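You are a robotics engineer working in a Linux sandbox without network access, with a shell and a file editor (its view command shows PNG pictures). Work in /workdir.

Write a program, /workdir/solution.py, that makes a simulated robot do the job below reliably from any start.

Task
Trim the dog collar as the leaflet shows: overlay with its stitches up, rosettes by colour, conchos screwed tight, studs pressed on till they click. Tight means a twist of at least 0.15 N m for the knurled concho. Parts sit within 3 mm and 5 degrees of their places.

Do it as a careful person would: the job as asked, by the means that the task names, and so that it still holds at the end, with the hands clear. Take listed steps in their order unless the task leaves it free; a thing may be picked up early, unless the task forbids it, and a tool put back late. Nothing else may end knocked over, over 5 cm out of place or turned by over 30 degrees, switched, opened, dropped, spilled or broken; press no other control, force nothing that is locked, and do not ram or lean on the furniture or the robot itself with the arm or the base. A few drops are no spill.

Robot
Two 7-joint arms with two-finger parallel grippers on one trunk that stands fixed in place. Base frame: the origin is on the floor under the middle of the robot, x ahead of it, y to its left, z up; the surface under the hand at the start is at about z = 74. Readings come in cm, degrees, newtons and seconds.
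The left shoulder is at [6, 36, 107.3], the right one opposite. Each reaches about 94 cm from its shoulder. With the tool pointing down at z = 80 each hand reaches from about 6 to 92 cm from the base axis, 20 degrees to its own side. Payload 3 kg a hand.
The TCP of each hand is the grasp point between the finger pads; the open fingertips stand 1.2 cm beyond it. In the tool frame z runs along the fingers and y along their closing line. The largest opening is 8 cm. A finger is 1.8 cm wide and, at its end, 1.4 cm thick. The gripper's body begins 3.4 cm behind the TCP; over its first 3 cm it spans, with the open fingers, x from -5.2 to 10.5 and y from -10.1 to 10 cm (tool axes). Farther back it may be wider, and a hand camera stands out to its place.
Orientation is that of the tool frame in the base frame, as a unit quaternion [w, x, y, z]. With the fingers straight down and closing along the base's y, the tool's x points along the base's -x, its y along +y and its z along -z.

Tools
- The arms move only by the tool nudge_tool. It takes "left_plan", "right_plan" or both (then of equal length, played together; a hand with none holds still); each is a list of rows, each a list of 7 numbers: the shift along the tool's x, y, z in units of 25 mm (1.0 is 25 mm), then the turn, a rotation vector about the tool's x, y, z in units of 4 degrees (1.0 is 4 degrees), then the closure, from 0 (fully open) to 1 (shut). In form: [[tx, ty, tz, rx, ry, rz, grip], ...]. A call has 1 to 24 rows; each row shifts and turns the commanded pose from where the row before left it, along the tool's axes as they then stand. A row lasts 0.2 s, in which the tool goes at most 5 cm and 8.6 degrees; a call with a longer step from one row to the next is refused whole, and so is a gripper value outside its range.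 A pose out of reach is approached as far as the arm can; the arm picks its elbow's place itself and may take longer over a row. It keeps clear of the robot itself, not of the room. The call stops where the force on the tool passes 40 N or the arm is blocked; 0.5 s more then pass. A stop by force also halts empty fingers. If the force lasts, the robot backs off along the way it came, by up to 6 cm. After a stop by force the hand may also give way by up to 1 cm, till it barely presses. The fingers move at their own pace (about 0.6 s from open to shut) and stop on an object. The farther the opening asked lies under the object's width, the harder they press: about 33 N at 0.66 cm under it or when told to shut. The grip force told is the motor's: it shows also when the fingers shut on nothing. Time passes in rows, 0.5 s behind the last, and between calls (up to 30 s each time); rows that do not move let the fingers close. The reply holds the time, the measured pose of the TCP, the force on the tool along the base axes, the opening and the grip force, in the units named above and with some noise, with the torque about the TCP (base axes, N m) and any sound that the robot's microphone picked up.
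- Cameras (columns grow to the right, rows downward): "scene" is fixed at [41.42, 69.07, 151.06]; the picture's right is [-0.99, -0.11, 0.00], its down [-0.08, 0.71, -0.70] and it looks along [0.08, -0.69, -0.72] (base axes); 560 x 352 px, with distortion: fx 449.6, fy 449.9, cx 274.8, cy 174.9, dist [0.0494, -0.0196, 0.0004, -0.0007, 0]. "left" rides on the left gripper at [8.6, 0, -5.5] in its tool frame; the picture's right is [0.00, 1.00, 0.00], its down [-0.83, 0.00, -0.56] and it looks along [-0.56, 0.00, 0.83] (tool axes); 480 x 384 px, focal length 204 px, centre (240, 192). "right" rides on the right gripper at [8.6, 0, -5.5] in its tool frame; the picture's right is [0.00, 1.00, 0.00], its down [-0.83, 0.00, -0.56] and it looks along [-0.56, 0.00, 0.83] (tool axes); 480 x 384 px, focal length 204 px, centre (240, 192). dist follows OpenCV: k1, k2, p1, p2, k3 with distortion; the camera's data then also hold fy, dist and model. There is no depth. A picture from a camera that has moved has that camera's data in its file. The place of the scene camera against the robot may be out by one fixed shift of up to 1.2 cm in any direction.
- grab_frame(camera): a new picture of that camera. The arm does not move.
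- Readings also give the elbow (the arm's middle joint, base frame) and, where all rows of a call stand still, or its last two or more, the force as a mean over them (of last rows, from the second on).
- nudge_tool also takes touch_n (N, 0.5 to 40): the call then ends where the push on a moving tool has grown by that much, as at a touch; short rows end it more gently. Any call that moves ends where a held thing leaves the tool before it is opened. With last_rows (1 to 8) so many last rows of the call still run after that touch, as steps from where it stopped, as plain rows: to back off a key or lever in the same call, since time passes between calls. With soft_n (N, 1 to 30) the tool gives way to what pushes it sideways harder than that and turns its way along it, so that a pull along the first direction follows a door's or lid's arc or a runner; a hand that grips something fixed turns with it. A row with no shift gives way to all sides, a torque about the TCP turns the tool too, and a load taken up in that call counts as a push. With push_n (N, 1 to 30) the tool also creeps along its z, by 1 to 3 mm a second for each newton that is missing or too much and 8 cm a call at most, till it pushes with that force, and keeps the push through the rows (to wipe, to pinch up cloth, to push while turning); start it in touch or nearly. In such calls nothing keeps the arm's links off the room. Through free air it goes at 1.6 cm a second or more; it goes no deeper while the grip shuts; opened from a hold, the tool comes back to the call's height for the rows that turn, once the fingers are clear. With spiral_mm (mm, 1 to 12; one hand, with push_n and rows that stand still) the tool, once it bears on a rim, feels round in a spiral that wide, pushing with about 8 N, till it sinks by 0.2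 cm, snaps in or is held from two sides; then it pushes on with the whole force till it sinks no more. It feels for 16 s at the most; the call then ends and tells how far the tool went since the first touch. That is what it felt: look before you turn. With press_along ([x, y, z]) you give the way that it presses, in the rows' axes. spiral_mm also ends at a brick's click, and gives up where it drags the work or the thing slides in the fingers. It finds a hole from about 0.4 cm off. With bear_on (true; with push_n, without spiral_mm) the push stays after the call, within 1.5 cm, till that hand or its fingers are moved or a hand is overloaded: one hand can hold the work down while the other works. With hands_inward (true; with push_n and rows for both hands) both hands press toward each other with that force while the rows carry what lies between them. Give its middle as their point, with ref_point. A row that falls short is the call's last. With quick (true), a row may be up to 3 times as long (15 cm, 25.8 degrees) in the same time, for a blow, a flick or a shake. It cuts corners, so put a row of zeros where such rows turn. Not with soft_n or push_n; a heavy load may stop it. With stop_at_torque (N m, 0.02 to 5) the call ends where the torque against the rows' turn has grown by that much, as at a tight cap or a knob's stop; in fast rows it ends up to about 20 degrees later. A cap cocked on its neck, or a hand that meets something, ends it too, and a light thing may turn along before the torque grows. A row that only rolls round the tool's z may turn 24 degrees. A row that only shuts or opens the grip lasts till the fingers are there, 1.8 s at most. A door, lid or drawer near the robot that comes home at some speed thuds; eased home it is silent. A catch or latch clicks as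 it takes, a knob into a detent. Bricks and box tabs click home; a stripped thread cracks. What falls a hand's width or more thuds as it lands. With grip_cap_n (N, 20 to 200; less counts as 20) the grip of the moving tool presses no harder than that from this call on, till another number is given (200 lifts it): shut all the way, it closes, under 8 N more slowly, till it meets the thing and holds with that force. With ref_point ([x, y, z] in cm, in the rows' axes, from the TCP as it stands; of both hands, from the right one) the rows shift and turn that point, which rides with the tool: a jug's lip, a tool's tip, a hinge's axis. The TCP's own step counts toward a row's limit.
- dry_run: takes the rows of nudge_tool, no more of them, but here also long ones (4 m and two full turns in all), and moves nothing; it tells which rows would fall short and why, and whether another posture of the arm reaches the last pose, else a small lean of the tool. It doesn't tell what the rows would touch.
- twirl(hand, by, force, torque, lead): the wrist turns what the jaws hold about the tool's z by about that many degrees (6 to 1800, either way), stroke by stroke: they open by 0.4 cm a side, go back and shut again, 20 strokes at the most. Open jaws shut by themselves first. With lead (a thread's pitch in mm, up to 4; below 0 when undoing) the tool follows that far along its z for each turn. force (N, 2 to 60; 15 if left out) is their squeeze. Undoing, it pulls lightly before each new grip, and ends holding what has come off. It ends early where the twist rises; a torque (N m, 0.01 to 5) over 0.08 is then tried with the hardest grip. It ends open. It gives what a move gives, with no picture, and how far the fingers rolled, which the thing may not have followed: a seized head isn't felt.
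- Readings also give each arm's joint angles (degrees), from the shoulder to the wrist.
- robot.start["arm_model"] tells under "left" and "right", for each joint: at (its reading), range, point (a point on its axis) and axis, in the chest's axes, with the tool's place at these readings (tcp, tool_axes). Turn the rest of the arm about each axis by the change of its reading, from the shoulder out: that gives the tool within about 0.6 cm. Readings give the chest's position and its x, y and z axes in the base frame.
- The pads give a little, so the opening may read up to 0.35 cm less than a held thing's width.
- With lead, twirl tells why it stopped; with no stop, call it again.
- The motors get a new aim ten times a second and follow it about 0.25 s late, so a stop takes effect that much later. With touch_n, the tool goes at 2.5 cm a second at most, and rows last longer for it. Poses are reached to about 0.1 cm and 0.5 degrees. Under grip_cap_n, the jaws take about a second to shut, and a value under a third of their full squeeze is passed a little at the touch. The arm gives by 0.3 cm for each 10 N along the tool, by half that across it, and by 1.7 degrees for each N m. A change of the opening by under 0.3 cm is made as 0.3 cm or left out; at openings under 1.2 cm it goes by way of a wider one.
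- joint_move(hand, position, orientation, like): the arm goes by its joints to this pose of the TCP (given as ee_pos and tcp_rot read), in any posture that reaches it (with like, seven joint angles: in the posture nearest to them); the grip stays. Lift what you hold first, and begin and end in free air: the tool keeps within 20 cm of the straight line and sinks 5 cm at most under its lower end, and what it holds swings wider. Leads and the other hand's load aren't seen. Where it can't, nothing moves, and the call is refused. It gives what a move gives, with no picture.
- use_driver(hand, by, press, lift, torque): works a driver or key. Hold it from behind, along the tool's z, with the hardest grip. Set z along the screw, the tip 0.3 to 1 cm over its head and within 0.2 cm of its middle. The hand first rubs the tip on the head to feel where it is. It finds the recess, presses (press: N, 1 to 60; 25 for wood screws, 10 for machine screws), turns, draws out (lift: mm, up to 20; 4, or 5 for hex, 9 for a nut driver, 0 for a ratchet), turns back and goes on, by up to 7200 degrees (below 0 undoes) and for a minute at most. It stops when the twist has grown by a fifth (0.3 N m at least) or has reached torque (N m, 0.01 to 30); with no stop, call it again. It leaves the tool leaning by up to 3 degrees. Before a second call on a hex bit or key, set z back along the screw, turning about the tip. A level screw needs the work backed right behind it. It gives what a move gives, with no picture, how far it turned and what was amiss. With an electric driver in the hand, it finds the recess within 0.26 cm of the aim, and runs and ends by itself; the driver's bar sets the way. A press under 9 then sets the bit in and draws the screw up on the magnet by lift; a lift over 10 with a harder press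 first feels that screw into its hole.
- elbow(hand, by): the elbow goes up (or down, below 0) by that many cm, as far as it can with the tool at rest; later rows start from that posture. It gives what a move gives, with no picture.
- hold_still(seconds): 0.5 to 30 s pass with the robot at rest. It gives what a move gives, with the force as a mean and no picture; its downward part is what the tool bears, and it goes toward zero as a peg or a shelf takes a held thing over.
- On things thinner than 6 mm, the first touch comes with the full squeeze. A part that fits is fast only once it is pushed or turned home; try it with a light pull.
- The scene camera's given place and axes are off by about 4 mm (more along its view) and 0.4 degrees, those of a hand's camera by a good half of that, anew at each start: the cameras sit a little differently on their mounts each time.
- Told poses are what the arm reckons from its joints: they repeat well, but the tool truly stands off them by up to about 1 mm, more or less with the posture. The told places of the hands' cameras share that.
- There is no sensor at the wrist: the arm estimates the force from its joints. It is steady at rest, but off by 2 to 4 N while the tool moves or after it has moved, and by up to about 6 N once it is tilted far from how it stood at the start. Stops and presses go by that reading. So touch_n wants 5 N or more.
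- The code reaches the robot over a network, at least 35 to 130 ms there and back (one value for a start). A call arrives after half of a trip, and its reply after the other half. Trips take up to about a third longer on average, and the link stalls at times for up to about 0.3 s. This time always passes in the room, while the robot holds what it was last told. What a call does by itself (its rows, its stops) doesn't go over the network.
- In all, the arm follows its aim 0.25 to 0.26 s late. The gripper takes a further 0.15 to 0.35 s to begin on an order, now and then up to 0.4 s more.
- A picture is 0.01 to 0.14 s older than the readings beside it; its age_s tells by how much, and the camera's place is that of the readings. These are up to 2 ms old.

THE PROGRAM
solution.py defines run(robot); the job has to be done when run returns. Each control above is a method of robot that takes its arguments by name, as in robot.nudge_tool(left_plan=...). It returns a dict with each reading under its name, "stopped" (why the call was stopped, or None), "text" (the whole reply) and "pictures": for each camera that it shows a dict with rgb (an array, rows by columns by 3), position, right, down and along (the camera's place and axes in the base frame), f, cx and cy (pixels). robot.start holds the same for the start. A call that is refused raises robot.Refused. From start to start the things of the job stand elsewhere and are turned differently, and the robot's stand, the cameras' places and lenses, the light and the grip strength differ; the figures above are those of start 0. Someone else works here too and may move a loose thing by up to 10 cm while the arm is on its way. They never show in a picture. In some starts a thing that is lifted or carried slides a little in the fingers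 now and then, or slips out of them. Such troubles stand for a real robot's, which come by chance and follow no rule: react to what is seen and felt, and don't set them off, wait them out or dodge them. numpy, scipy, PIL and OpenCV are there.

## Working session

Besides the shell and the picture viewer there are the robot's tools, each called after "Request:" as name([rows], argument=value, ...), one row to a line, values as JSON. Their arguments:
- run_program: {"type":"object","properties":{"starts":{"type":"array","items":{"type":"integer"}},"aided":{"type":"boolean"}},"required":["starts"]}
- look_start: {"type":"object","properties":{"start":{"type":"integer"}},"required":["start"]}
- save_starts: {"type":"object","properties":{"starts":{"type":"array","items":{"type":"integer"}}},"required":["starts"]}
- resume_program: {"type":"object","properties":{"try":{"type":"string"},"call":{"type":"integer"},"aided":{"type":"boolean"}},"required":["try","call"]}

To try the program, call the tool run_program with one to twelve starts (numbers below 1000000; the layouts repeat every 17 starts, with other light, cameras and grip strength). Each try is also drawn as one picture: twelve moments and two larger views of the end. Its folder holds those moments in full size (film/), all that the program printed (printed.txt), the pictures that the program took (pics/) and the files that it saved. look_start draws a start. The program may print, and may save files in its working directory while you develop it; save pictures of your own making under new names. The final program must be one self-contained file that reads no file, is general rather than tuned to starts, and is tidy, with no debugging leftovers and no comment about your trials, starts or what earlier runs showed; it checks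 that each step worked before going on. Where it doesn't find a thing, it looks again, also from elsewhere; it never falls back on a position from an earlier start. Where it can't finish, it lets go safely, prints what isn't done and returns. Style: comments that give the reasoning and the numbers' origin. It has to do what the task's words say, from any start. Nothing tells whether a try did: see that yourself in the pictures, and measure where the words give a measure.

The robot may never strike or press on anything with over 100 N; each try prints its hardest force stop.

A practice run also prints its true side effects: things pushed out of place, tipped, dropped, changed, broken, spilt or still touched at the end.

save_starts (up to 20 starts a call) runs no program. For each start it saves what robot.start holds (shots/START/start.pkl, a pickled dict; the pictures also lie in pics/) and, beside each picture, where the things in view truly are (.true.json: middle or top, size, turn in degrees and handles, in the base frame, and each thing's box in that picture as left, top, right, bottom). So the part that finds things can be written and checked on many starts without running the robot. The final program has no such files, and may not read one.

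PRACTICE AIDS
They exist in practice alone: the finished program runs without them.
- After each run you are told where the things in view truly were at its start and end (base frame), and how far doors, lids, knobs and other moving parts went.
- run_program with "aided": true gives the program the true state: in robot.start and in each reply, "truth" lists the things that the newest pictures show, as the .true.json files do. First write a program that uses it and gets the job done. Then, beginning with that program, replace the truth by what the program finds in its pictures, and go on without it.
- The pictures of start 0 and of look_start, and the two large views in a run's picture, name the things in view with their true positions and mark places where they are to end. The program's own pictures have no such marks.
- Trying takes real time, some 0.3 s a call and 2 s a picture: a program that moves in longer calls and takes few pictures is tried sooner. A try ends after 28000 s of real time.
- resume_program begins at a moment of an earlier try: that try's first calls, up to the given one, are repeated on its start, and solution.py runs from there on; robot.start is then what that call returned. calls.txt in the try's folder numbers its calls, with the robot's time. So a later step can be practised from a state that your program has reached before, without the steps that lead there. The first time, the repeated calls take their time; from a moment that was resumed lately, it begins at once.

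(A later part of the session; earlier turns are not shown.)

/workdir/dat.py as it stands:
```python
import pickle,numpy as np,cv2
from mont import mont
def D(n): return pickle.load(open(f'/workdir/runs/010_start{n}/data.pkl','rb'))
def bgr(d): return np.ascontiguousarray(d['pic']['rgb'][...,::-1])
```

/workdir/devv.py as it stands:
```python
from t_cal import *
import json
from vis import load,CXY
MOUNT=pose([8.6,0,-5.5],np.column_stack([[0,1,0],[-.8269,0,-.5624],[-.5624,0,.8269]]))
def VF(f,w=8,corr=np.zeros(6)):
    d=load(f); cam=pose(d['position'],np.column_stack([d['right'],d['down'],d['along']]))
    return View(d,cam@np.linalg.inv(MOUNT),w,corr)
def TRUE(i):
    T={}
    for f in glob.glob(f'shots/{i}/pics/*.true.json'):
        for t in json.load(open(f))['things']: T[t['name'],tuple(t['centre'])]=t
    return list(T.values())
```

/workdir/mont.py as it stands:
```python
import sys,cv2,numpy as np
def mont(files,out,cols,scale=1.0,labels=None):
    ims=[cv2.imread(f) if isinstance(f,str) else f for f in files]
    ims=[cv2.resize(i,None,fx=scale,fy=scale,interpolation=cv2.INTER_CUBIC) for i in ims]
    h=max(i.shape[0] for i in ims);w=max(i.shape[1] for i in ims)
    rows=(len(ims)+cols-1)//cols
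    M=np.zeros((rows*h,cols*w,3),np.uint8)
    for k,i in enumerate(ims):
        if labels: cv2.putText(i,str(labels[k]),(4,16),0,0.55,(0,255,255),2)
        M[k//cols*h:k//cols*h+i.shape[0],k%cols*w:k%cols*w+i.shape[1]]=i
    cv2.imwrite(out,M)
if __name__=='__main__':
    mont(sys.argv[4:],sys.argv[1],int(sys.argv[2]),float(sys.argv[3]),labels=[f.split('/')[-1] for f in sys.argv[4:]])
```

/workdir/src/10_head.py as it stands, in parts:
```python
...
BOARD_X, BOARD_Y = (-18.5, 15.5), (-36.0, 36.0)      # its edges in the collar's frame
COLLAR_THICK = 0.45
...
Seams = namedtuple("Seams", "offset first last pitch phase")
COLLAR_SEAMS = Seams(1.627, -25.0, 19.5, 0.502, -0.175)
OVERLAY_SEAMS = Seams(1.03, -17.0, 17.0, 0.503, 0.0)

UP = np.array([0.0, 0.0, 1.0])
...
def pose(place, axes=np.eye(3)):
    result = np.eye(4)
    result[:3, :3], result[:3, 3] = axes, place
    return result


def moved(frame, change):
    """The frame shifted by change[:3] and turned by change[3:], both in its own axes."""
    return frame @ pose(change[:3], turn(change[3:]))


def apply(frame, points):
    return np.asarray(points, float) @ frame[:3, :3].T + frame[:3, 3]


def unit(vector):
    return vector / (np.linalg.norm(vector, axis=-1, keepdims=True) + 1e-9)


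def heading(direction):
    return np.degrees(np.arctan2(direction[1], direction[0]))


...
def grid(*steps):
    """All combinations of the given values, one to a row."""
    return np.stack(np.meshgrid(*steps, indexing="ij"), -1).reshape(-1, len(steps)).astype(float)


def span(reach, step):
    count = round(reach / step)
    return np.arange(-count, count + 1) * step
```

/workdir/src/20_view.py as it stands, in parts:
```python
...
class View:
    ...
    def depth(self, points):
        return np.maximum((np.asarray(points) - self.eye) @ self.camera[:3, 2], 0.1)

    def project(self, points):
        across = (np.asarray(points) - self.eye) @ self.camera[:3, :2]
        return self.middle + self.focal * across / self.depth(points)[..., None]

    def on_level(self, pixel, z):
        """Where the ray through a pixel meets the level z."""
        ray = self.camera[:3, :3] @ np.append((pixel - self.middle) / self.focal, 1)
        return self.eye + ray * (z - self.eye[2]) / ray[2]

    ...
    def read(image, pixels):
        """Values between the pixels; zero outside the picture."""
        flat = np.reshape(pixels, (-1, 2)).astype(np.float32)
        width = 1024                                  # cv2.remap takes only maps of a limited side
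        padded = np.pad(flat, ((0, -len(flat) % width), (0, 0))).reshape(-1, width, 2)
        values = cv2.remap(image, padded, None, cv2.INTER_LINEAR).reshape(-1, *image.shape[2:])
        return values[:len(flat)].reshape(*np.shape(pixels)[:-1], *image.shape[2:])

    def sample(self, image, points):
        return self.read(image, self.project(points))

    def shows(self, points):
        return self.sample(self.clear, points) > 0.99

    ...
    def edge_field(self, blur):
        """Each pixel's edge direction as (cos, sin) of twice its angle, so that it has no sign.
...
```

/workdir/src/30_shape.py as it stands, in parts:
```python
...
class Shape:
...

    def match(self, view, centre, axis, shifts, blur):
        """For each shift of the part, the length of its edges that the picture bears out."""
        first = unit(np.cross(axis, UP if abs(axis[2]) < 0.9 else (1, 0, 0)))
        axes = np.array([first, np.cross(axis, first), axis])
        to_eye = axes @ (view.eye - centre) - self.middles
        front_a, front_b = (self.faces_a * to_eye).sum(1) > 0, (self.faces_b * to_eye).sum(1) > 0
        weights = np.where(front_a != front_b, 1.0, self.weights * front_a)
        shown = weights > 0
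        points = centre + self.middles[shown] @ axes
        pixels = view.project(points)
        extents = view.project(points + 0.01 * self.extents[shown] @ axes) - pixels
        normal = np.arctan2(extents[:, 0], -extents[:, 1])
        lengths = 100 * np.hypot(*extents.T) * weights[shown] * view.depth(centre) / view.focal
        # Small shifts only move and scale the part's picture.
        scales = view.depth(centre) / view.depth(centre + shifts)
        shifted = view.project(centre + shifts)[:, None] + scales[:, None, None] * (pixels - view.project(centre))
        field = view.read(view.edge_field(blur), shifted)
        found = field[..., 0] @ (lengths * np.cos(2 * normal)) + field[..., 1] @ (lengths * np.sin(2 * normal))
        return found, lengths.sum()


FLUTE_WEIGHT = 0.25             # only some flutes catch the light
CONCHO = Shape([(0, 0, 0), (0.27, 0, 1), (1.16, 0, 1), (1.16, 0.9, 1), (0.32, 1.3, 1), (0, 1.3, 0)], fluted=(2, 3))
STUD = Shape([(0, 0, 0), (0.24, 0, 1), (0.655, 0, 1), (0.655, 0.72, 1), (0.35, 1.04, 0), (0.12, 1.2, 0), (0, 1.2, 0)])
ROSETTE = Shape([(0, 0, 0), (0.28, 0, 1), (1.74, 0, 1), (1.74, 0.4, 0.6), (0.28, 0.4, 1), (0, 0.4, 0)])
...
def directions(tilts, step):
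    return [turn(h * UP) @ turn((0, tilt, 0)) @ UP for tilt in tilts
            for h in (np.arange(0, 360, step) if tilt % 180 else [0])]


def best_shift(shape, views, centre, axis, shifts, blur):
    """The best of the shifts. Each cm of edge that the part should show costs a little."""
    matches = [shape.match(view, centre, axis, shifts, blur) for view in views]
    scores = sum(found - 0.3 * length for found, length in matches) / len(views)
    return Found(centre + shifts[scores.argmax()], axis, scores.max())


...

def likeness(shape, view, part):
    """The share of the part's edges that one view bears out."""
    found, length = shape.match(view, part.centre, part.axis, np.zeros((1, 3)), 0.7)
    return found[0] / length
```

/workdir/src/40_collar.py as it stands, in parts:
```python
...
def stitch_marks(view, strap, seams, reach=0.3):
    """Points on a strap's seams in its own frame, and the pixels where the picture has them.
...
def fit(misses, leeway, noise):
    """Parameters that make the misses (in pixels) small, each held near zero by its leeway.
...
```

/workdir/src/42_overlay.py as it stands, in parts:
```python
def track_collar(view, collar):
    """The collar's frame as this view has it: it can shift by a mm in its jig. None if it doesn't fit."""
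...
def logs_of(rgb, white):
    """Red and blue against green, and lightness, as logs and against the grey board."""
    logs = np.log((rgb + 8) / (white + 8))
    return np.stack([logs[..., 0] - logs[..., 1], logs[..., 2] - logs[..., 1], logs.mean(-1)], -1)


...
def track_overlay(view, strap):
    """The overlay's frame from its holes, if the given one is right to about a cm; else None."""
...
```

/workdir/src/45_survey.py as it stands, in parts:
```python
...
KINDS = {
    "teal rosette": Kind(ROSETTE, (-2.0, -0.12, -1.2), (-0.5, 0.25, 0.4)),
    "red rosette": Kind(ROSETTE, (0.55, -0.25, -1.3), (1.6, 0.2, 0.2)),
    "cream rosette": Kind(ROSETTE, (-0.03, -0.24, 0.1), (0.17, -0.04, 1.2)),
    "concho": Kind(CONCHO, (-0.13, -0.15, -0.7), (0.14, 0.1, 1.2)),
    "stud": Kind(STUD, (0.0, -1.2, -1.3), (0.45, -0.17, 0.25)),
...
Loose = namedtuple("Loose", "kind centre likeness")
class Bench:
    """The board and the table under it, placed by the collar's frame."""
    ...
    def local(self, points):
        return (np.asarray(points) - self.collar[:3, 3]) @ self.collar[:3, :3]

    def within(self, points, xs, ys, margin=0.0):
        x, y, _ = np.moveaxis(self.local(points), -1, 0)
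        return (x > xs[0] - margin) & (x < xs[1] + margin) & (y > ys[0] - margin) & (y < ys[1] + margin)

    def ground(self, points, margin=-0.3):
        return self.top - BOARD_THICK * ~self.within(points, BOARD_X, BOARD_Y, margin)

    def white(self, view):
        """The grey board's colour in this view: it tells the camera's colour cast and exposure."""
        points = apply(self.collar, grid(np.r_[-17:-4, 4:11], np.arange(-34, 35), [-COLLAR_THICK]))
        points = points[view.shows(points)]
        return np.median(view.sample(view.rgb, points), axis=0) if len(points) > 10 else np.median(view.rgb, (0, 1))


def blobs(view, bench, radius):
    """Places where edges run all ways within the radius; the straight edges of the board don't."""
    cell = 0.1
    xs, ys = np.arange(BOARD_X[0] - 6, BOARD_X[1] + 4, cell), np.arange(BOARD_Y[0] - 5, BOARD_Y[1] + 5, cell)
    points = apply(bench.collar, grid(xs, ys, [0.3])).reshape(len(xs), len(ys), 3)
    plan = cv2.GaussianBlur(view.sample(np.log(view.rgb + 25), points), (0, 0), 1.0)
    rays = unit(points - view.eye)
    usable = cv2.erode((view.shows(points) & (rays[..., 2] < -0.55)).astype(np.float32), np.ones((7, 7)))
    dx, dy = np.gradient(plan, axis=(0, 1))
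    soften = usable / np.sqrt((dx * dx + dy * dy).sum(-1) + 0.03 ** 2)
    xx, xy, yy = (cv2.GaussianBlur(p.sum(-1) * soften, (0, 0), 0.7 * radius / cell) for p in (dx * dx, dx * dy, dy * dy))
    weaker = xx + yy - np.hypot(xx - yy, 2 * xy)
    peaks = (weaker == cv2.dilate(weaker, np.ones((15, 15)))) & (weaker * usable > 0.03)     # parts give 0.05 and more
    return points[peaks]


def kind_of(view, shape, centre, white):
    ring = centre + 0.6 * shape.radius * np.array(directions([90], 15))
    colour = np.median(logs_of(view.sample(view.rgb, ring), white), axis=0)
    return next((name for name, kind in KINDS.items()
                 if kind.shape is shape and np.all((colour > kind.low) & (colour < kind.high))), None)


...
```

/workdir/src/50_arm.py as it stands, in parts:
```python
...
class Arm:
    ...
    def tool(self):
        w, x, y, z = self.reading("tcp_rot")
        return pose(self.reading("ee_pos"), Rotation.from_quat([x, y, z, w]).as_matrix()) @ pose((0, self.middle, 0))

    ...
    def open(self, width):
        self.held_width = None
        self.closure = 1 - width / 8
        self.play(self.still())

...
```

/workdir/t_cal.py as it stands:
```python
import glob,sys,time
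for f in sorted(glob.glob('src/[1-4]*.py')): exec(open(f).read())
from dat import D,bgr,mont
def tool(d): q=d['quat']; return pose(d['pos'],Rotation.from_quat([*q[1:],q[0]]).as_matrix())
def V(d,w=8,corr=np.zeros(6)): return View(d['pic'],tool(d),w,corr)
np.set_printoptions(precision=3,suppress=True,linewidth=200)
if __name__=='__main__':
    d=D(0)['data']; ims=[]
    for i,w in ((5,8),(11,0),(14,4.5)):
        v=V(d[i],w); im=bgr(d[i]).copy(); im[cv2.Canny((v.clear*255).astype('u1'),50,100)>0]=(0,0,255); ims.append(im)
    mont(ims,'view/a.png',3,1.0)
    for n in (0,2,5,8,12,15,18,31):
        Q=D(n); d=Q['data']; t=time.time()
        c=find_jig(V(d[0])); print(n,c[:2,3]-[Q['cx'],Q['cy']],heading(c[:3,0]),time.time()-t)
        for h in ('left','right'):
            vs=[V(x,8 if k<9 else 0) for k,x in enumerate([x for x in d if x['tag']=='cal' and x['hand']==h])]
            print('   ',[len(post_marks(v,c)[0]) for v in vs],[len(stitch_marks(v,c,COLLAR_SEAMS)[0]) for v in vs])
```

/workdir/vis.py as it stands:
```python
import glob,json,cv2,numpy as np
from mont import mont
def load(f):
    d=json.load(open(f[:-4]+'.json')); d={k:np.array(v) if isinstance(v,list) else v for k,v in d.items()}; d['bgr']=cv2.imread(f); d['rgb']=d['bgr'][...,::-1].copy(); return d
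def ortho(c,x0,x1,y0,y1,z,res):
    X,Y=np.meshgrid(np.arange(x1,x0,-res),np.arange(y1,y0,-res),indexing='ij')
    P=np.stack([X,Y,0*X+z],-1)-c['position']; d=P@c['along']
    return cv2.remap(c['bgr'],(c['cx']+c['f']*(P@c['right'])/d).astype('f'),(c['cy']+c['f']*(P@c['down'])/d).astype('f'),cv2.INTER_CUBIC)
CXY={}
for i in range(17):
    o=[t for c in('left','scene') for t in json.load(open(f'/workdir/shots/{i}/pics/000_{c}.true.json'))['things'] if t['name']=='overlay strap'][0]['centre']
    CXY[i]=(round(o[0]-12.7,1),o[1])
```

View /workdir/view/a.png

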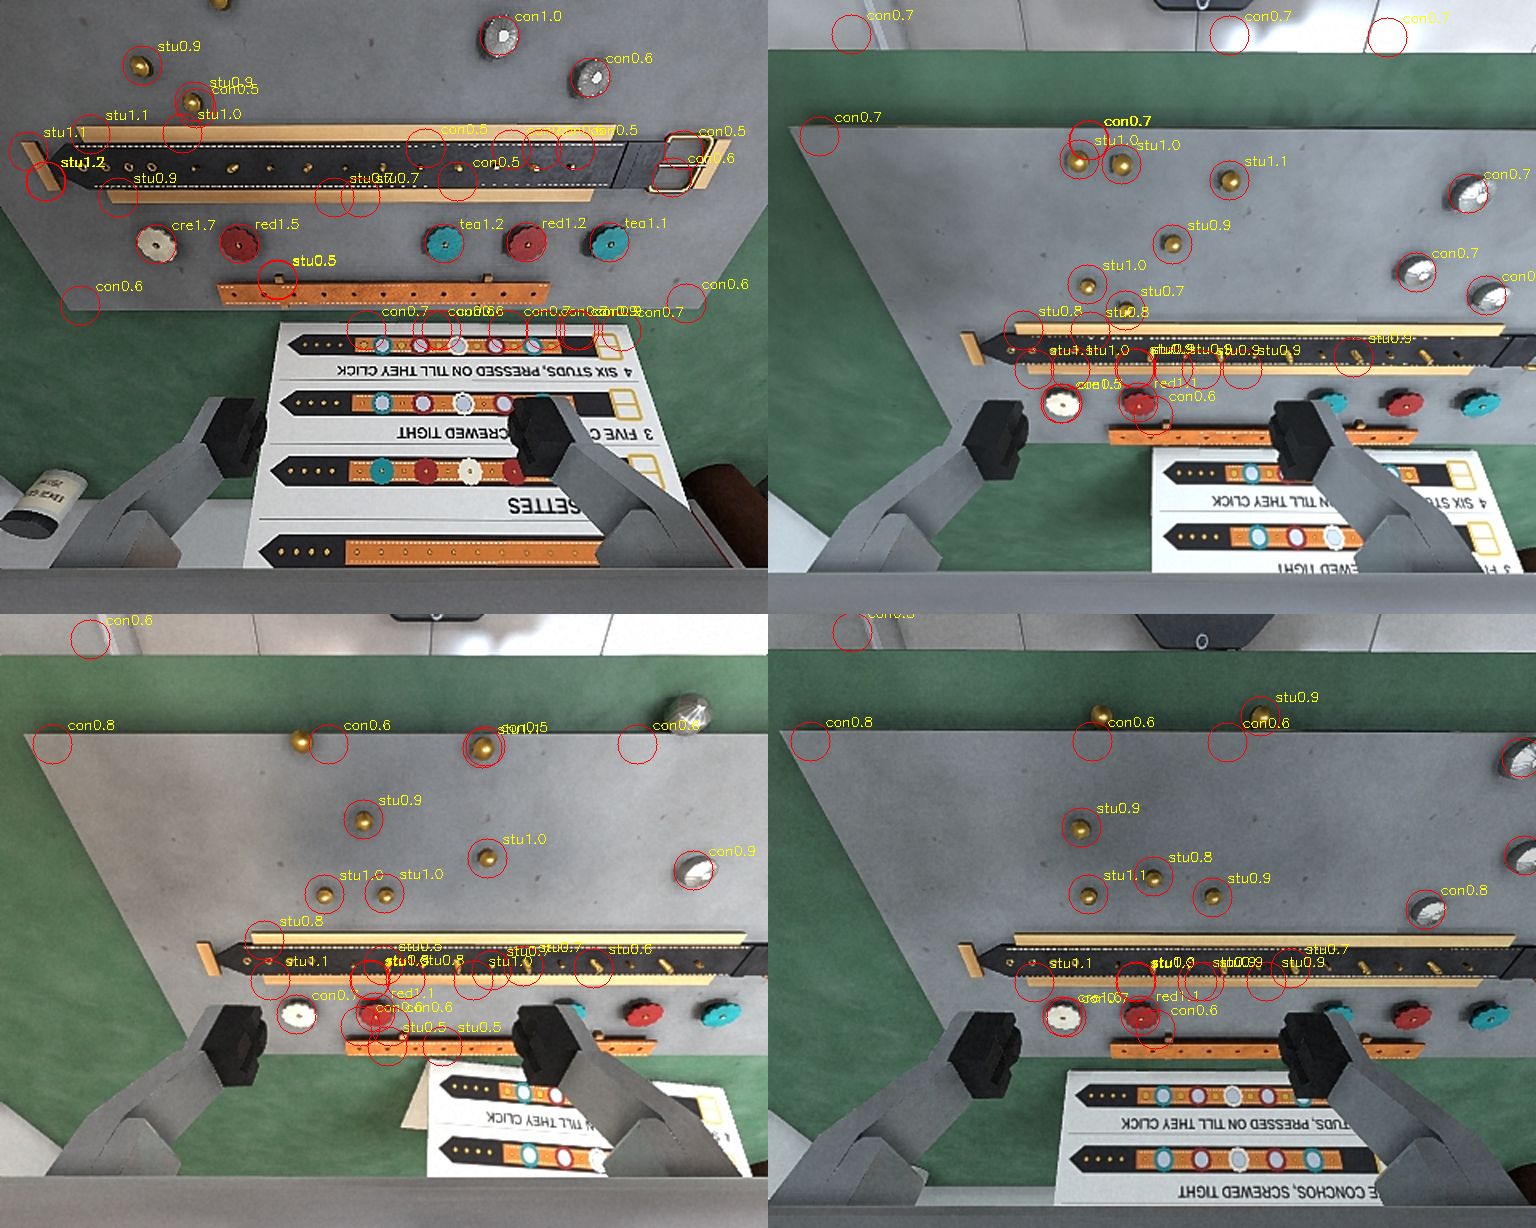

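```bash
cd /workdir && cat t_b.py; cat t_p.py | head -40; ls runs; python3 -c "
from dat import *
Q=D(0); print(Q.keys()); print([(d['tag'],d['hand']) for d in Q['data']]); print(Q['data'][0].keys())"; ls runs/012_start13/pics | head -20; cat runs/012_start13/pics/017_left.json | head -c 1500
```

```text
from devv import *
import pickle
rows=[]
for i in range(17):
    fs=sorted(glob.glob(f'runs/00[45]_start{i}/pics/0*.png'))[3:]
    vs=[VF(f) for f in fs]; col=find_jig(vs[0]); B=Bench(col); T=TRUE(i); t0=time.time()
    for j,v in enumerate(vs):
        S=spot(v,B); used=set()
        for t in T:
            c=np.array(t['centre']); kind=[k for k in KINDS if all(w in t['name'] for w in k.split())]
            if not kind: continue
            m=[(np.linalg.norm((s.centre-c)[:2]),k) for k,s in enumerate(S) if s.kind==kind[0]]
            m=[x for x in m if x[0]<1.3]; used|={k for _,k in m}
            if m: rows.append(('T',kind[0],i,j,max(S[k].likeness for _,k in m),min(m)[0],B.local(c)))
            elif v.shows(c+grid([-2,2],[-2,2],[0])).all() and unit(c-v.eye)[2]<-.62: rows.append(('M',kind[0],i,j,0,t['tilt'],B.local(c)))
        rows+=[('F',s.kind,i,j,s.likeness,0,B.local(s.centre)) for k,s in enumerate(S) if k not in used]
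pickle.dump(rows,open('rows.pkl','wb')); print(time.time()-t0)
for k in KINDS:
    for tag in 'TF':
        r=sorted([x for x in rows if x[0]==tag and x[1]==k],key=lambda x:x[4]*(1 if tag=='T' else -1))
        print(k,tag,len(r),np.percentile([x[4] for x in r] or [0],[0,10,50,90,100]).round(2),[(x[2],x[3],round(float(x[4]),2),x[6][:2].round().tolist()) for x in r[:7]])
print([x[1:] for x in rows if x[0]=='M'])
from t_cal import *
import pickle
from scipy.optimize import minimize
CAL=pickle.load(open('cal.pkl','rb'))
def cases(name):
    out=[]
    for (n,h),(corr,col) in CAL.items():
        d=[x for x in D(n)['data'] if x['tag'][0]=='part' and x['hand']==h and name in x['tag'][1]]
        for k in range(0,len(d),3):
            out.append((n,d[k]['tag'],[V(x,4.5,corr) for x in d[k:k+3]],col))
    return out
def best(shape,views,c,axis,steps=((.3,.1,1.5),(.08,.04,0.7),(.03,.015,0.7))):
    for r,s,b in steps:
        sh=grid(span(r,s),span(r,s),span(r,s)); sc=sum(shape.match(v,c,axis,sh,b)[0] for v in views); c=c+sh[sc.argmax()]
    return c,sc.max()
if __name__=='__main__':
  for (n,h),(corr,col) in CAL.items():
    x=[x for x in D(n)['data'] if x['tag']=='cal' and x['hand']==h][9]; print(n,h[0],'%.2f'%finger_middle(V(x,0,corr)),end='; ')
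  print()
  for name,shape,mk,p0 in (('concho',CONCHO,lambda p:Shape([(0,0,0),(.27,0,1),(p[0],0,1),(p[0],p[1],1),(p[2],p[3],1),(0,p[3],0)],fluted=(2,3)),[1.2,.85,.35,1.3]),
                         ('stud',STUD,lambda p:Shape([(0,0,0),(.2,0,1),(p[0],0,1),(p[0],p[1],1),(p[2],(p[1]+p[3])/2+.05,0),(.15,p[3],0),(0,p[3],0)]),[.65,.7,.4,1.2])):
    C=[c for c in cases(name) if c[1][3]==0 and not(c[0]==2 and c[1][2][0]>55 and name=='concho')]
    p=np.array(p0)
    base=[best(shape,v,np.array(t[2]),UP)[0]-UP*shape.height/2 for n,t,v,col in C]
    for it in range(2):
        for k in range(4):
            vals=p[k]+span(.15,.025); sc=[]
            for x in vals:
                q=p.copy(); q[k]=x; S=mk(q); sc.append(np.mean([best(S,c[2],b+UP*S.height/2,UP,((.06,.03,.7),))[1] for c,b in zip(C,base)]))
            p[k]=vals[np.argmax(sc)]
            if it: print(name,k,p[k],np.array(sc).round(1))
            S=mk(p); base=[best(S,c[2],b+UP*S.height/2,UP,((.08,.04,0.7),(.03,.015,0.7)))[0]-UP*S.height/2 for c,b in zip(C,base)]
    print('base - board',np.array([b[2]-(c[3][2,3]-COLLAR_THICK) for c,b in zip(C,base)]).round(2))
002_start0
003_start0
004_start0
004_start1
004_start2
004_start3
004_start4
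004_start5
004_start6
004_start7
004_start8
005_start10
005_start11
005_start12
005_start13
005_start14
005_start15
005_start16
005_start9
006_start13
007_start13
008_start13
009_start13
010_start0
010_start12
010_start15
010_start18
010_start2
010_start31
010_start5
010_start8
011_start13
012_start0
012_start13
012_start2
012_start5
dict_keys(['data', 'cx', 'cy', 'truth'])
[('over', 'left'), ('survey', 'left'), ('cal', 'left'), ('cal', 'left'), ('cal', 'left'), ('cal', 'left'), ('cal', 'left'), ('cal', 'left'), ('cal', 'left'), ('cal', 'left'), ('cal', 'left'), ('cal', 'left'), ('touch', 'left'), ('overlay', 'left'), ('rosette', 'left'), (('part', 'knurled concho', [36.1, 18.4, 74.7], 180), 'left'), (('part', 'knurled concho', [36.1, 18.4, 74.7], 180), 'left'), (('part', 'knurled concho', [36.1, 18.4, 74.7], 180), 'left'), (('part', 'knurled concho', [37.4, 7.2, 75.2], 45), 'left'), (('part', 'knurled concho', [37.4, 7.2, 75.2], 45), 'left'), (('part', 'knurled concho', [37.4, 7.2, 75.2], 45), 'left'), (('part', 'knurled concho', [48.8, 21.5, 76.1], 0), 'left'), (('part', 'knurled concho', [48.8, 21.5, 76.1], 0), 'left'), (('part', 'knurled concho', [48.8, 21.5, 76.1], 0), 'left'), ('survey', 'right'), ('cal', 'right'), ('cal', 'right'), ('cal', 'right'), ('cal', 'right'), ('cal', 'right'), ('cal', 'right'), ('cal', 'right'), ('cal', 'right'), ('cal', 'right'), ('cal', 'right'), ('touch', 'right'), ('overlay', 'right'), ('rosette', 'right'), (('part', 'brass stud', [39.3, -5.4, 76.0], 0), 'right'), (('part', 'brass stud', [39.3, -5.4, 76.0], 0), 'right'), (('part', 'brass stud', [39.3, -5.4, 76.0], 0), 'right'), (('part', 'brass stud', [43.9, -13.1, 76.0], 0), 'right'), (('part', 'brass stud', [43.9, -13.1, 76.0], 0), 'right'), (('part', 'brass stud', [43.9, -13.1, 76.0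], 0), 'right'), (('part', 'brass stud', [50.0, -16.5, 76.0], 0), 'right'), (('part', 'brass stud', [50.0, -16.5, 76.0], 0), 'right'), (('part', 'brass stud', [50.0, -16.5, 76.0], 0), 'right')]
dict_keys(['tag', 'hand', 'pic', 'pos', 'quat', 'joints'])
000_left.json
000_left.png
000_right.json
000_right.png
000_scene.json
000_scene.png
006_left.json
006_left.png
011_left.json
011_left.png
017_left.json
017_left.png
027_left.json
027_left.png
032_left.json
032_left.png
035_left.json
035_left.png
039_left.json
039_left.png
{"position": [36.32, 17.98, 98.89], "right": [0.0065, 1.0, 0.0026], "down": [0.8286, -0.0069, 0.5598], "along": [0.5598, -0.0014, -0.8287], "f": 204.2, "cx": 240.0, "cy": 192.0, "age_s": 0.071}
```

```bash
cd /workdir && python3 - <<'E'
import re
s=open('src/30_shape.py').read()
a=s.index('    def match(self'); b=s.index('FLUTE_WEIGHT = ')
s=s[:a]+'''    def edges(self, view, centre, axis):
        """The edges that show: their pixels, their lengths, and their directions as in edge_field."""
        first = unit(np.cross(axis, UP if abs(axis[2]) < 0.9 else (1, 0, 0)))
        axes = np.array([first, np.cross(axis, first), axis])
        to_eye = axes @ (view.eye - centre) - self.middles
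        front_a, front_b = (self.faces_a * to_eye).sum(1) > 0, (self.faces_b * to_eye).sum(1) > 0
        weights = np.where(front_a != front_b, 1.0, self.weights * front_a)
        shown = weights > 0
        points = centre + self.middles[shown] @ axes
        pixels = view.project(points)
        extents = view.project(points + 0.01 * self.extents[shown] @ axes) - pixels
        normal = np.arctan2(extents[:, 0], -extents[:, 1])
        lengths = 100 * np.hypot(*extents.T) * weights[shown] * view.depth(centre) / view.focal
        return pixels, lengths, np.column_stack([np.cos(2 * normal), np.sin(2 * normal)])

    def match(self, view, centre, axis, shifts, blur):
        """For each shift of the part, the length of its edges that the picture bears out."""
        pixels, lengths, ways = self.edges(view, centre, axis)
        # Small shifts only move and scale the part's picture.
        scales = view.depth(centre) / view.depth(centre + shifts)
        shifted = view.project(centre + shifts)[:, None] + scales[:, None, None] * (pixels - view.project(centre))
        field = view.read(view.edge_field(blur), shifted)
        return field.reshape(len(shifts), -1) @ (lengths[:, None] * ways).ravel(), lengths.sum()


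'''+s[b:]
a=s.index('def likeness')
s=s[:a]+'''def likeness(shape, view, part):
    """How well a view bears out the part's edges, in the worse half of the sectors that show.

    A straight edge or a corner of the board fits a part well too, but only on one or two sides.
    """
    pixels, lengths, ways = shape.edges(view, part.centre, part.axis)
    lengths = lengths * (view.read(view.clear, pixels) > 0.99)
    found = lengths * (view.read(view.edge_field(0.7), pixels) * ways).sum(1)
    sectors = (heading((pixels - view.project(part.centre)).T) // 45).astype(int) % 8
    found, lengths = (np.bincount(sectors, values, 8) for values in (found, lengths))
    shown = lengths > 0.3 * shape.radius
    return np.sort(found[shown] / lengths[shown])[:shown.sum() // 2].mean() if shown.sum() > 2 else 0.0


'''
open('src/30_shape.py','w').write(s)
s=open('src/45_survey.py').read()
a=s.index('    def white(self'); b=s.index('def blobs')
s=s[:a]+'''    def white(self, view, near=None):
        """The grey board's colour in this view: it tells the camera's colour cast and exposure.

        Glare and the arm's shadow change it from place to place, so it can be taken near a point.
        """
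        points = apply(self.collar, grid(np.r_[-17:-4, 4:11], np.arange(-34, 35), [-COLLAR_THICK]))
        points = points[view.shows(points)]
        if near is not None:
            points = points[np.argsort(np.linalg.norm(points - near, axis=1))[:100]]
        return np.median(view.sample(view.rgb, points), axis=0) if len(points) > 10 else np.median(view.rgb, (0, 1))


'''+s[b:]
a=s.index('def kind_of')
s=s[:a]+'''def colours_at(view, bench, shape, centres):
    """The colour of the shape's top, were it at each of these neighbouring centres."""
    rings = centres[:, None] + 0.6 * shape.radius * np.array(directions([90], 30))
    return np.median(logs_of(view.sample(view.rgb, rings), bench.white(view, centres.mean(0))), axis=1)


def is_kind(name, colours):
    return np.all((colours > KINDS[name].low) & (colours < KINDS[name].high), axis=-1)


def spot(view, bench):
    """The parts that a view from above shows, to within about half a cm."""
    seen = []
    near, nearer = grid(span(1.6, 0.16), span(1.6, 0.16), [0]), grid(span(0.12, 0.04), span(0.12, 0.04), [0])
    for shape in (ROSETTE, CONCHO, STUD):
        axes = directions([0, 30] if shape is ROSETTE else [0, 50, 90, 180], 45)
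        for blob in blobs(view, bench, shape.radius):
            blob = view.on_level(view.project(blob), bench.ground(blob) + 0.7)
            colours = colours_at(view, bench, shape, blob + near)
            for name in (name for name in KINDS if KINDS[name].shape is shape):
                shifts = near[is_kind(name, colours)]
                if len(shifts) > 5:
                    rough = sorted((best_shift(shape, [view], blob, axis, shifts, 1.0) for axis in axes), key=lambda f: -f.score)
                    parts = [best_shift(shape, [view], part.centre, part.axis, nearer, 0.7) for part in rough[:4]]
                    seen.append(max((Loose(name, p.centre, likeness(shape, view, p)) for p in parts), key=lambda p: p.likeness))
    return seen


'''
open('src/45_survey.py','w').write(s)
E
cat > t_b.py <<'E'
from devv import *
import pickle
from multiprocessing import Pool
def one(job):
    i,fs=job; rows=[]
    vs=[VF(f) for f in fs]; col=pose([*CXY[i],75.85]); B=Bench(col); T=TRUE(i); t0=time.time()
    for f,v in zip(fs,vs):
        j=f.split('/')[1][:3]+f.split('/')[-1][:3]
        S=spot(v,B); used=set()
        for t in T:
            c=np.array(t['centre']); kind=[k for k in KINDS if all(w in t['name'] for w in k.split())]
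            if not kind: continue
            m=[(np.linalg.norm((s.centre-c)[:2]),k) for k,s in enumerate(S) if s.kind==kind[0]]
            m=[x for x in m if x[0]<1.5]; used|={k for _,k in m}
            used|={k for k,s in enumerate(S) if np.linalg.norm((s.centre-c)[:2])<1.0 and 'rosette' in t['name']}
            if m: rows.append(('T',kind[0],i,j,max(S[k].likeness for _,k in m),min(m)[0],B.local(c)))
            elif v.shows(c+grid([-2,2],[-2,2],[0])).all() and unit(c-v.eye)[2]<-.62: rows.append(('M',kind[0],i,j,0,t['tilt'],B.local(c)))
        rows+=[('F',s.kind,i,j,s.likeness,0,B.local(s.centre)) for k,s in enumerate(S) if k not in used and not B.within(s.centre,(-3.05,3.05),(-30,29.5),.9) and B.within(s.centre,(-22.5,15.5),BOARD_Y)]
    return rows,(time.time()-t0)/len(fs)
jobs=[(i,sorted(glob.glob(f'runs/00[45]_start{i}/pics/0*.png'))[3:]) for i in range(17)]
for i in (13,0,5): jobs.append((i,[sorted(glob.glob(f'runs/012_start{i}/pics/0*_left.png'))[k] for k in (2,3)]+[sorted(glob.glob(f'runs/012_start{i}/pics/0*_right.png'))[1]]))
with Pool(2) as P: R=P.map(one,jobs)
rows=sum((r[0] for r in R),[]); print(np.mean([r[1] for r in R]))
pickle.dump(rows,open('rows.pkl','wb'))
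for k in KINDS:
    for tag in 'TF':
        r=sorted([x for x in rows if x[0]==tag and x[1]==k],key=lambda x:x[4]*(1 if tag=='T' else -1))
        print(k,tag,len(r),np.percentile([x[4] for x in r] or [0],[0,3,10,50,90,100]).round(2),[(x[2],x[3],round(float(x[4]),2),x[6][:2].round().tolist()) for x in r[:7]])
print([(x[1:4],x[6].round().tolist()) for x in rows if x[0]=='M'])
E
time OMP_NUM_THREADS=1 python3 t_b.py
```

```text
1.1703062669436135
teal rosette T 82 [0.53 0.6  0.72 0.85 1.08 1.22] [(10, '005006', 0.53, [7.0, 22.0]), (16, '005008', 0.57, [7.0, 22.0]), (7, '004008', 0.59, [7.0, 22.0]), (12, '005008', 0.61, [7.0, 22.0]), (14, '005006', 0.64, [7.0, 22.0]), (0, '004008', 0.67, [7.0, 22.0]), (5, '004008', 0.69, [7.0, 22.0])]
teal rosette F 0 [0. 0. 0. 0. 0. 0.] []
red rosette T 96 [0.5  0.56 0.6  0.87 1.3  1.51] [(14, '005006', 0.5, [7.0, 14.0]), (11, '005006', 0.51, [7.0, 14.0]), (7, '004008', 0.56, [7.0, 14.0]), (13, '005011', 0.56, [7.0, -14.0]), (12, '005008', 0.56, [7.0, 14.0]), (11, '005012', 0.57, [7.0, -14.0]), (6, '004011', 0.57, [7.0, -14.0])]
red rosette F 0 [0. 0. 0. 0. 0. 0.] []
cream rosette T 23 [0.38 0.98 1.38 1.57 1.68 1.72] [(0, '012064', 0.38, [7.0, -22.0]), (4, '004003', 1.29, [7.0, -22.0]), (13, '012063', 1.36, [7.0, -22.0]), (6, '004003', 1.46, [7.0, -22.0]), (8, '004003', 1.48, [7.0, -22.0]), (5, '012063', 1.49, [7.0, -22.0]), (13, '012011', 1.5, [7.0, -22.0])]
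cream rosette F 18 [-0.06 -0.04 -0.01  0.11  0.28  0.32] [(5, '004008', 0.32, [-5.0, 9.0]), (4, '004008', 0.31, [-7.0, 16.0]), (16, '005008', 0.26, [-7.0, 16.0]), (4, '004012', 0.23, [-7.0, 2.0]), (15, '005008', 0.22, [-5.0, 16.0]), (4, '004008', 0.16, [-7.0, 2.0]), (9, '005014', 0.12, [-4.0, -10.0])]
concho T 284 [0.19 0.26 0.34 0.52 0.84 1.98] [(3, '004003', 0.19, [-16.0, 16.0]), (16, '005003', 0.2, [-7.0, 16.0]), (0, '004003', 0.21, [-8.0, 20.0]), (14, '005003', 0.21, [-7.0, 22.0]), (8, '004003', 0.22, [-10.0, 22.0]), (7, '004003', 0.23, [-18.0, 15.0]), (16, '005003', 0.23, [-6.0, 21.0])]
concho F 771 [-0.18 -0.05  0.    0.1   0.23  0.65] [(7, '004014', 0.65, [-6.0, -3.0]), (7, '004012', 0.48, [-18.0, -24.0]), (2, '004003', 0.46, [11.0, -10.0]), (2, '004003', 0.43, [7.0, -23.0]), (5, '004003', 0.43, [8.0, -22.0]), (16, '005003', 0.41, [8.0, -22.0]), (11, '005014', 0.39, [-13.0, -18.0])]
stud T 324 [0.32 0.45 0.57 0.83 1.15 1.49] [(2, '004003', 0.32, [-5.0, -9.0]), (4, '004003', 0.37, [-6.0, -10.0]), (15, '005003', 0.38, [-7.0, -18.0]), (11, '005003', 0.4, [-18.0, -10.0]), (15, '005003', 0.4, [-6.0, -6.0]), (15, '005003', 0.41, [-7.0, -13.0]), (7, '004014', 0.41, [-19.0, -6.0])]
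stud F 365 [-0.24 -0.14 -0.09  0.08  0.64  1.55] [(9, '005014', 1.55, [-14.0, -18.0]), (10, '005014', 1.45, [-13.0, -18.0]), (10, '005012', 1.42, [-13.0, -18.0]), (0, '004014', 1.4, [-19.0, -19.0]), (11, '005014', 1.28, [-13.0, -18.0]), (13, '005014', 1.23, [-17.0, -18.0]), (13, '005011', 1.22, [-16.0, -18.0])]
[]
real	0m58.370s
user	1m43.573s
sys	0m2.412s
```

```bash
cd /workdir && cat > t_x.py <<'E'
from devv import *
import pickle
rows=pickle.load(open('rows.pkl','rb'))
from collections import defaultdict
G=defaultdict(list)
for r in rows:
    if r[4]>0.22: G[r[2],r[3]].append(r)
for key,R in G.items():
    seen=[]
    for r in sorted(R,key=lambda r:-r[4]-('rosette' in r[1] and r[4]>.45)):
        if all(np.linalg.norm((r[6]-s[6])[:2])>max(KINDS[r[1]].shape.radius,KINDS[s[1]].shape.radius)+0.6 for s in seen): seen.append(r)
        elif r[0]=='T': print('   lost',key,r[1],r[6].round(),round(r[4],2))
    F=[(r[1][:3],r[6][:2].round().tolist(),round(float(r[4]),2)) for r in seen if r[0]=='F' and not(r[1]=='stud' and r[4]>.5 and r[6][0]<-4)]
    if F: print(key,F)
E
python3 t_x.py
```

```text
(0, '004006') [('con', [10.0, 6.0], 0.27)]
(2, '004003') [('con', [11.0, -10.0], 0.46), ('con', [11.0, 12.0], 0.36), ('con', [-17.0, 35.0], 0.28)]
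(2, '004005') [('con', [10.0, 14.0], 0.28), ('con', [10.0, 6.0], 0.24)]
(3, '004003') [('stu', [15.0, 12.0], 0.72)]
(3, '004006') [('con', [10.0, 6.0], 0.3)]
(4, '004003') [('stu', [-14.0, -19.0], 0.44)]
(4, '004006') [('con', [10.0, 6.0], 0.32)]
(5, '004006') [('con', [10.0, 6.0], 0.32), ('con', [10.0, 15.0], 0.31)]
(5, '004014') [('stu', [-19.0, -6.0], 0.45)]
(6, '004005') [('con', [-8.0, 26.0], 0.24)]
(7, '004006') [('stu', [10.0, 11.0], 0.34)]
(8, '004003') [('con', [11.0, -9.0], 0.32), ('stu', [11.0, 10.0], 0.28)]
(9, '005003') [('con', [10.0, 15.0], 0.27)]
(10, '005003') [('stu', [11.0, 10.0], 0.36)]
(10, '005006') [('stu', [10.0, 11.0], 0.24)]
(11, '005003') [('stu', [11.0, 9.0], 0.31), ('con', [10.0, 15.0], 0.24), ('stu', [11.0, -10.0], 0.23)]
(11, '005006') [('con', [9.0, 6.0], 0.33)]
(12, '005006') [('stu', [11.0, 11.0], 0.37)]
(14, '005006') [('stu', [10.0, 11.0], 0.24)]
(15, '005005') [('con', [4.0, 13.0], 0.33), ('con', [10.0, 6.0], 0.25)]
(13, '012011') [('stu', [11.0, 11.0], 0.29)]
(13, '012017') [('con', [-17.0, 35.0], 0.29), ('con', [10.0, 6.0], 0.28), ('con', [10.0, 14.0], 0.27)]
(13, '012063') [('con', [10.0, -14.0], 0.28)]
(0, '012018') [('con', [10.0, 6.0], 0.28), ('con', [-17.0, 35.0], 0.22)]
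(5, '012017') [('con', [10.0, 6.0], 0.26), ('con', [10.0, 14.0], 0.24), ('con', [-18.0, 35.0], 0.23)]
```

```bash
cd /workdir && cat t_o.py; cat > t_x.py <<'E'
from devv import *
import pickle
CAL=pickle.load(open('cal.pkl','rb'))
out={'left':[],'right':[]}
for (n,h),(corr,col) in CAL.items():
    Q=D(n); d=[x for x in Q['data'] if x['tag']=='overlay' and x['hand']==h][0]
    v=V(d,4.5,corr); s=track_overlay(v,pose([Q['cx']+12.7,Q['cy'],76.47]))
    if s is None: print(n,h,None); continue
    p,px=stitch_marks(v,s,OVERLAY_SEAMS)
    q=np.array([np.linalg.inv(s)[:3]@[*v.on_level(x,apply(s,pp)[2]),1] for x,pp in zip(px,p)])
    e=(q-p); out[h].append(np.c_[p[:,:2],e[:,:2]])
    print(n,h,len(p),'cam y %.1f'%(v.eye[1]-Q['cy']),(s[:3,3]-col[:3,3]).round(2),'off %.3f'%np.median(e[:,0]*np.sign(p[:,0])),'ph L %.3f R %.3f'%(np.median(e[p[:,0]<0,1]),np.median(e[p[:,0]>0,1])),np.polyfit(p[:,1],e[:,1],1),p[:,1].min().round(1),p[:,1].max().round(1))
E
python3 t_x.py
```

```text
from devv import *
import pickle
CAL=pickle.load(open('cal.pkl','rb'))
for i in range(17):
    v=VF(sorted(glob.glob(f'runs/00[45]_start{i}/pics/0*.png'))[3]); B=Bench(find_jig(v)); o=find_overlay(v,B); t=time.time(); r=read_leaflet(v,B)
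    print(i,None if o is None else (B.local(o[:3,3]).round(1),round(heading(o[:3,0]),1)),r and ''.join(x[0] for x in r),'%.1f'%(time.time()-t))
for (n,h),(corr,col) in CAL.items():
    d=D(n)['data']; B=Bench(col)
    v=V([x for x in d if x['tag']=='overlay' and x['hand']==h][0],4.5,corr)
    o=track_overlay(v,col@pose((13.2,-.6,.9))); ok=o is not None
    v2=V([x for x in d if x['tag']=='cal' and x['hand']==h][9],0,corr); c=track_collar(v2,col)
    print(n,h[0],ok and B.local(o[:3,3]),ok and Rotation.from_matrix(o[:3,:3]).as_rotvec(degrees=True).round(2),ok and len(stitch_marks(v,o,OVERLAY_SEAMS)[0]),'collar',B.local(c[:3,3]))
0 left 26 cam y 10.7 [12.67  0.05  0.63] off -0.020 ph L -0.023 R -0.032 [-0.007  0.023] 0.5 10.9
0 right 25 cam y -10.6 [12.7  -0.04  0.63] off -0.017 ph L 0.082 R 0.077 [-0.004  0.05 ] -11.5 -1.1
2 left 27 cam y 10.4 [12.7   0.03  0.62] off -0.017 ph L -0.001 R -0.006 [-0.005  0.024] 0.5 10.9
2 right 28 cam y -10.6 [12.69 -0.04  0.65] off -0.014 ph L 0.064 R 0.075 [-0.005  0.04 ] -11.5 -1.1
5 left 29 cam y 10.4 [12.67  0.05  0.67] off -0.007 ph L -0.009 R -0.002 [-0.006  0.031] -0.3 10.9
5 right 26 cam y -10.2 [12.67 -0.02  0.61] off -0.003 ph L 0.072 R 0.072 [-0.004  0.042] -10.7 -0.3
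8 left 25 cam y 10.5 [12.67  0.05  0.66] off -0.008 ph L -0.013 R -0.009 [-0.009  0.044] 0.5 10.9
8 right 24 cam y -10.7 [12.68 -0.06  0.59] off -0.014 ph L 0.088 R 0.081 [-0.003  0.065] -11.5 -1.1
12 left 28 cam y 10.3 [12.67  0.05  0.64] off -0.014 ph L -0.018 R -0.011 [-0.007  0.025] 0.5 10.9
12 right 22 cam y -10.7 [12.67 -0.05  0.58] off 0.003 ph L 0.081 R 0.074 [-0.003  0.058] -11.5 -1.9
15 left 29 cam y 9.0 [12.68  0.06  0.62] off 0.005 ph L -0.002 R -0.000 [-0.003  0.012] -1.9 9.3
15 right 25 cam y -10.7 [12.69 -0.05  0.61] off -0.012 ph L 0.085 R 0.075 [-0.005  0.038] -11.5 -1.1
18 left 30 cam y 10.7 [12.67  0.07  0.64] off -0.018 ph L -0.021 R -0.005 [-0.005  0.014] 0.5 11.7
18 right 25 cam y -10.4 [12.7  -0.05  0.62] off 0.011 ph L 0.066 R 0.088 [-0.003  0.051] -11.5 -1.1
31 left 30 cam y 10.8 [12.66  0.04  0.64] off -0.012 ph L -0.021 R -0.021 [-0.007  0.027] 0.5 11.7
31 right 27 cam y -11.0 [12.69 -0.09  0.64] off -0.013 ph L 0.086 R 0.086 [-0.004  0.049] -11.5 -1.1
```

```bash
cd /workdir && python3 - <<'E'
s=open('src/10_head.py').read()
s=s.replace("OVERLAY_SEAMS = Seams(1.03, -17.0, 17.0, 0.503, 0.0)","OVERLAY_SEAMS = Seams(1.02, -17.0, 17.0, 0.503, 0.03)")
open('src/10_head.py','w').write(s)
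E
cat > t_x.py <<'E'
from devv import *
def track_seams(view, strap, seams):
    for _ in range(2):
        points, pixels = stitch_marks(view, strap, seams)
        change, share = fit(lambda c: view.project(apply(moved(strap, c), points)) - pixels,[0.2, 0.2, 0.1, 0.3, 0.1, 0.6], 0.4)
        strap = moved(strap, change)
    return strap,len(points),share
def show(tag,s): print(tag,s[:3,3],Rotation.from_matrix(s[:3,:3]).as_rotvec(degrees=True).round(2))
for st,corr,col in ((5,[0.06,0.16,0.37,-0.08,0.02,0],[52.02,1.59,75.86]),(13,[0.09,-0.07,-0.3,0,0.06,-0.04],[56.97,1.38,75.84]),(0,[-0.18,0.22,-0.15,-0.19,-0.11,0.06],[56.92,1.46,75.92])):
    fs=[f for f in sorted(glob.glob(f'runs/012_start{st}/pics/*_right.png')) if 98<int(f.split('/')[-1][:3])<127]; print(fs)
    v=VF(fs[1],8,np.array(corr)); c=track_collar(v,pose(col)); show('collar',c); show(' tool',v.tool)
    v=VF(fs[-1],2.5,np.array(corr)); show(' tool',v.tool); s=track_overlay(v,pose(v.tool[:3,3]-[0,0,.75])); show('holes',s)
    s2,n,sh=track_seams(v,s,OVERLAY_SEAMS); show('seams',s2); print(n,sh)
E
python3 t_x.py
```

```text
['runs/012_start5/pics/100_right.png', 'runs/012_start5/pics/104_right.png', 'runs/012_start5/pics/108_right.png', 'runs/012_start5/pics/112_right.png', 'runs/012_start5/pics/123_right.png']
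collar [52.014  1.573 75.88 ] [ 0.03  0.02 -0.09]
 tool [51.976  1.66  80.978] [ 127.14 -127.22    0.24]
 tool [52.026  1.691 81.001] [ 127.07 -127.24   -0.3 ]
holes [52.005  1.559 80.397] [-0.4   0.   -0.29]
seams [52.044  1.628 80.314] [-0.61  0.04 -0.42]
16 1.0
['runs/012_start13/pics/100_right.png', 'runs/012_start13/pics/104_right.png', 'runs/012_start13/pics/108_right.png', 'runs/012_start13/pics/112_right.png', 'runs/012_start13/pics/123_right.png']
collar [56.973  1.39  75.866] [ 0.02  0.02 -0.05]
 tool [57.045  1.286 81.004] [ 126.89 -127.18   -0.02]
 tool [56.97   1.313 80.908] [-127.    126.98    0.36]
holes [56.965  1.46  80.255] [ 1.   -0.   -0.06]
seams [57.005  1.431 80.283] [ 0.47  0.03 -0.27]
18 1.0
['runs/012_start0/pics/101_right.png', 'runs/012_start0/pics/105_right.png', 'runs/012_start0/pics/109_right.png', 'runs/012_start0/pics/113_right.png', 'runs/012_start0/pics/124_right.png']
collar [56.937  1.469 75.933] [ 0.06  0.03 -0.09]
 tool [56.896  1.359 80.962] [ 127.21 -126.9     0.21]
 tool [56.923  1.438 80.987] [ 127.21 -127.12    0.24]
holes [56.934  1.398 80.457] [-0.56 -0.    0.75]
seams [56.979  1.474 80.362] [-0.77  0.05  0.56]
15 1.0
```

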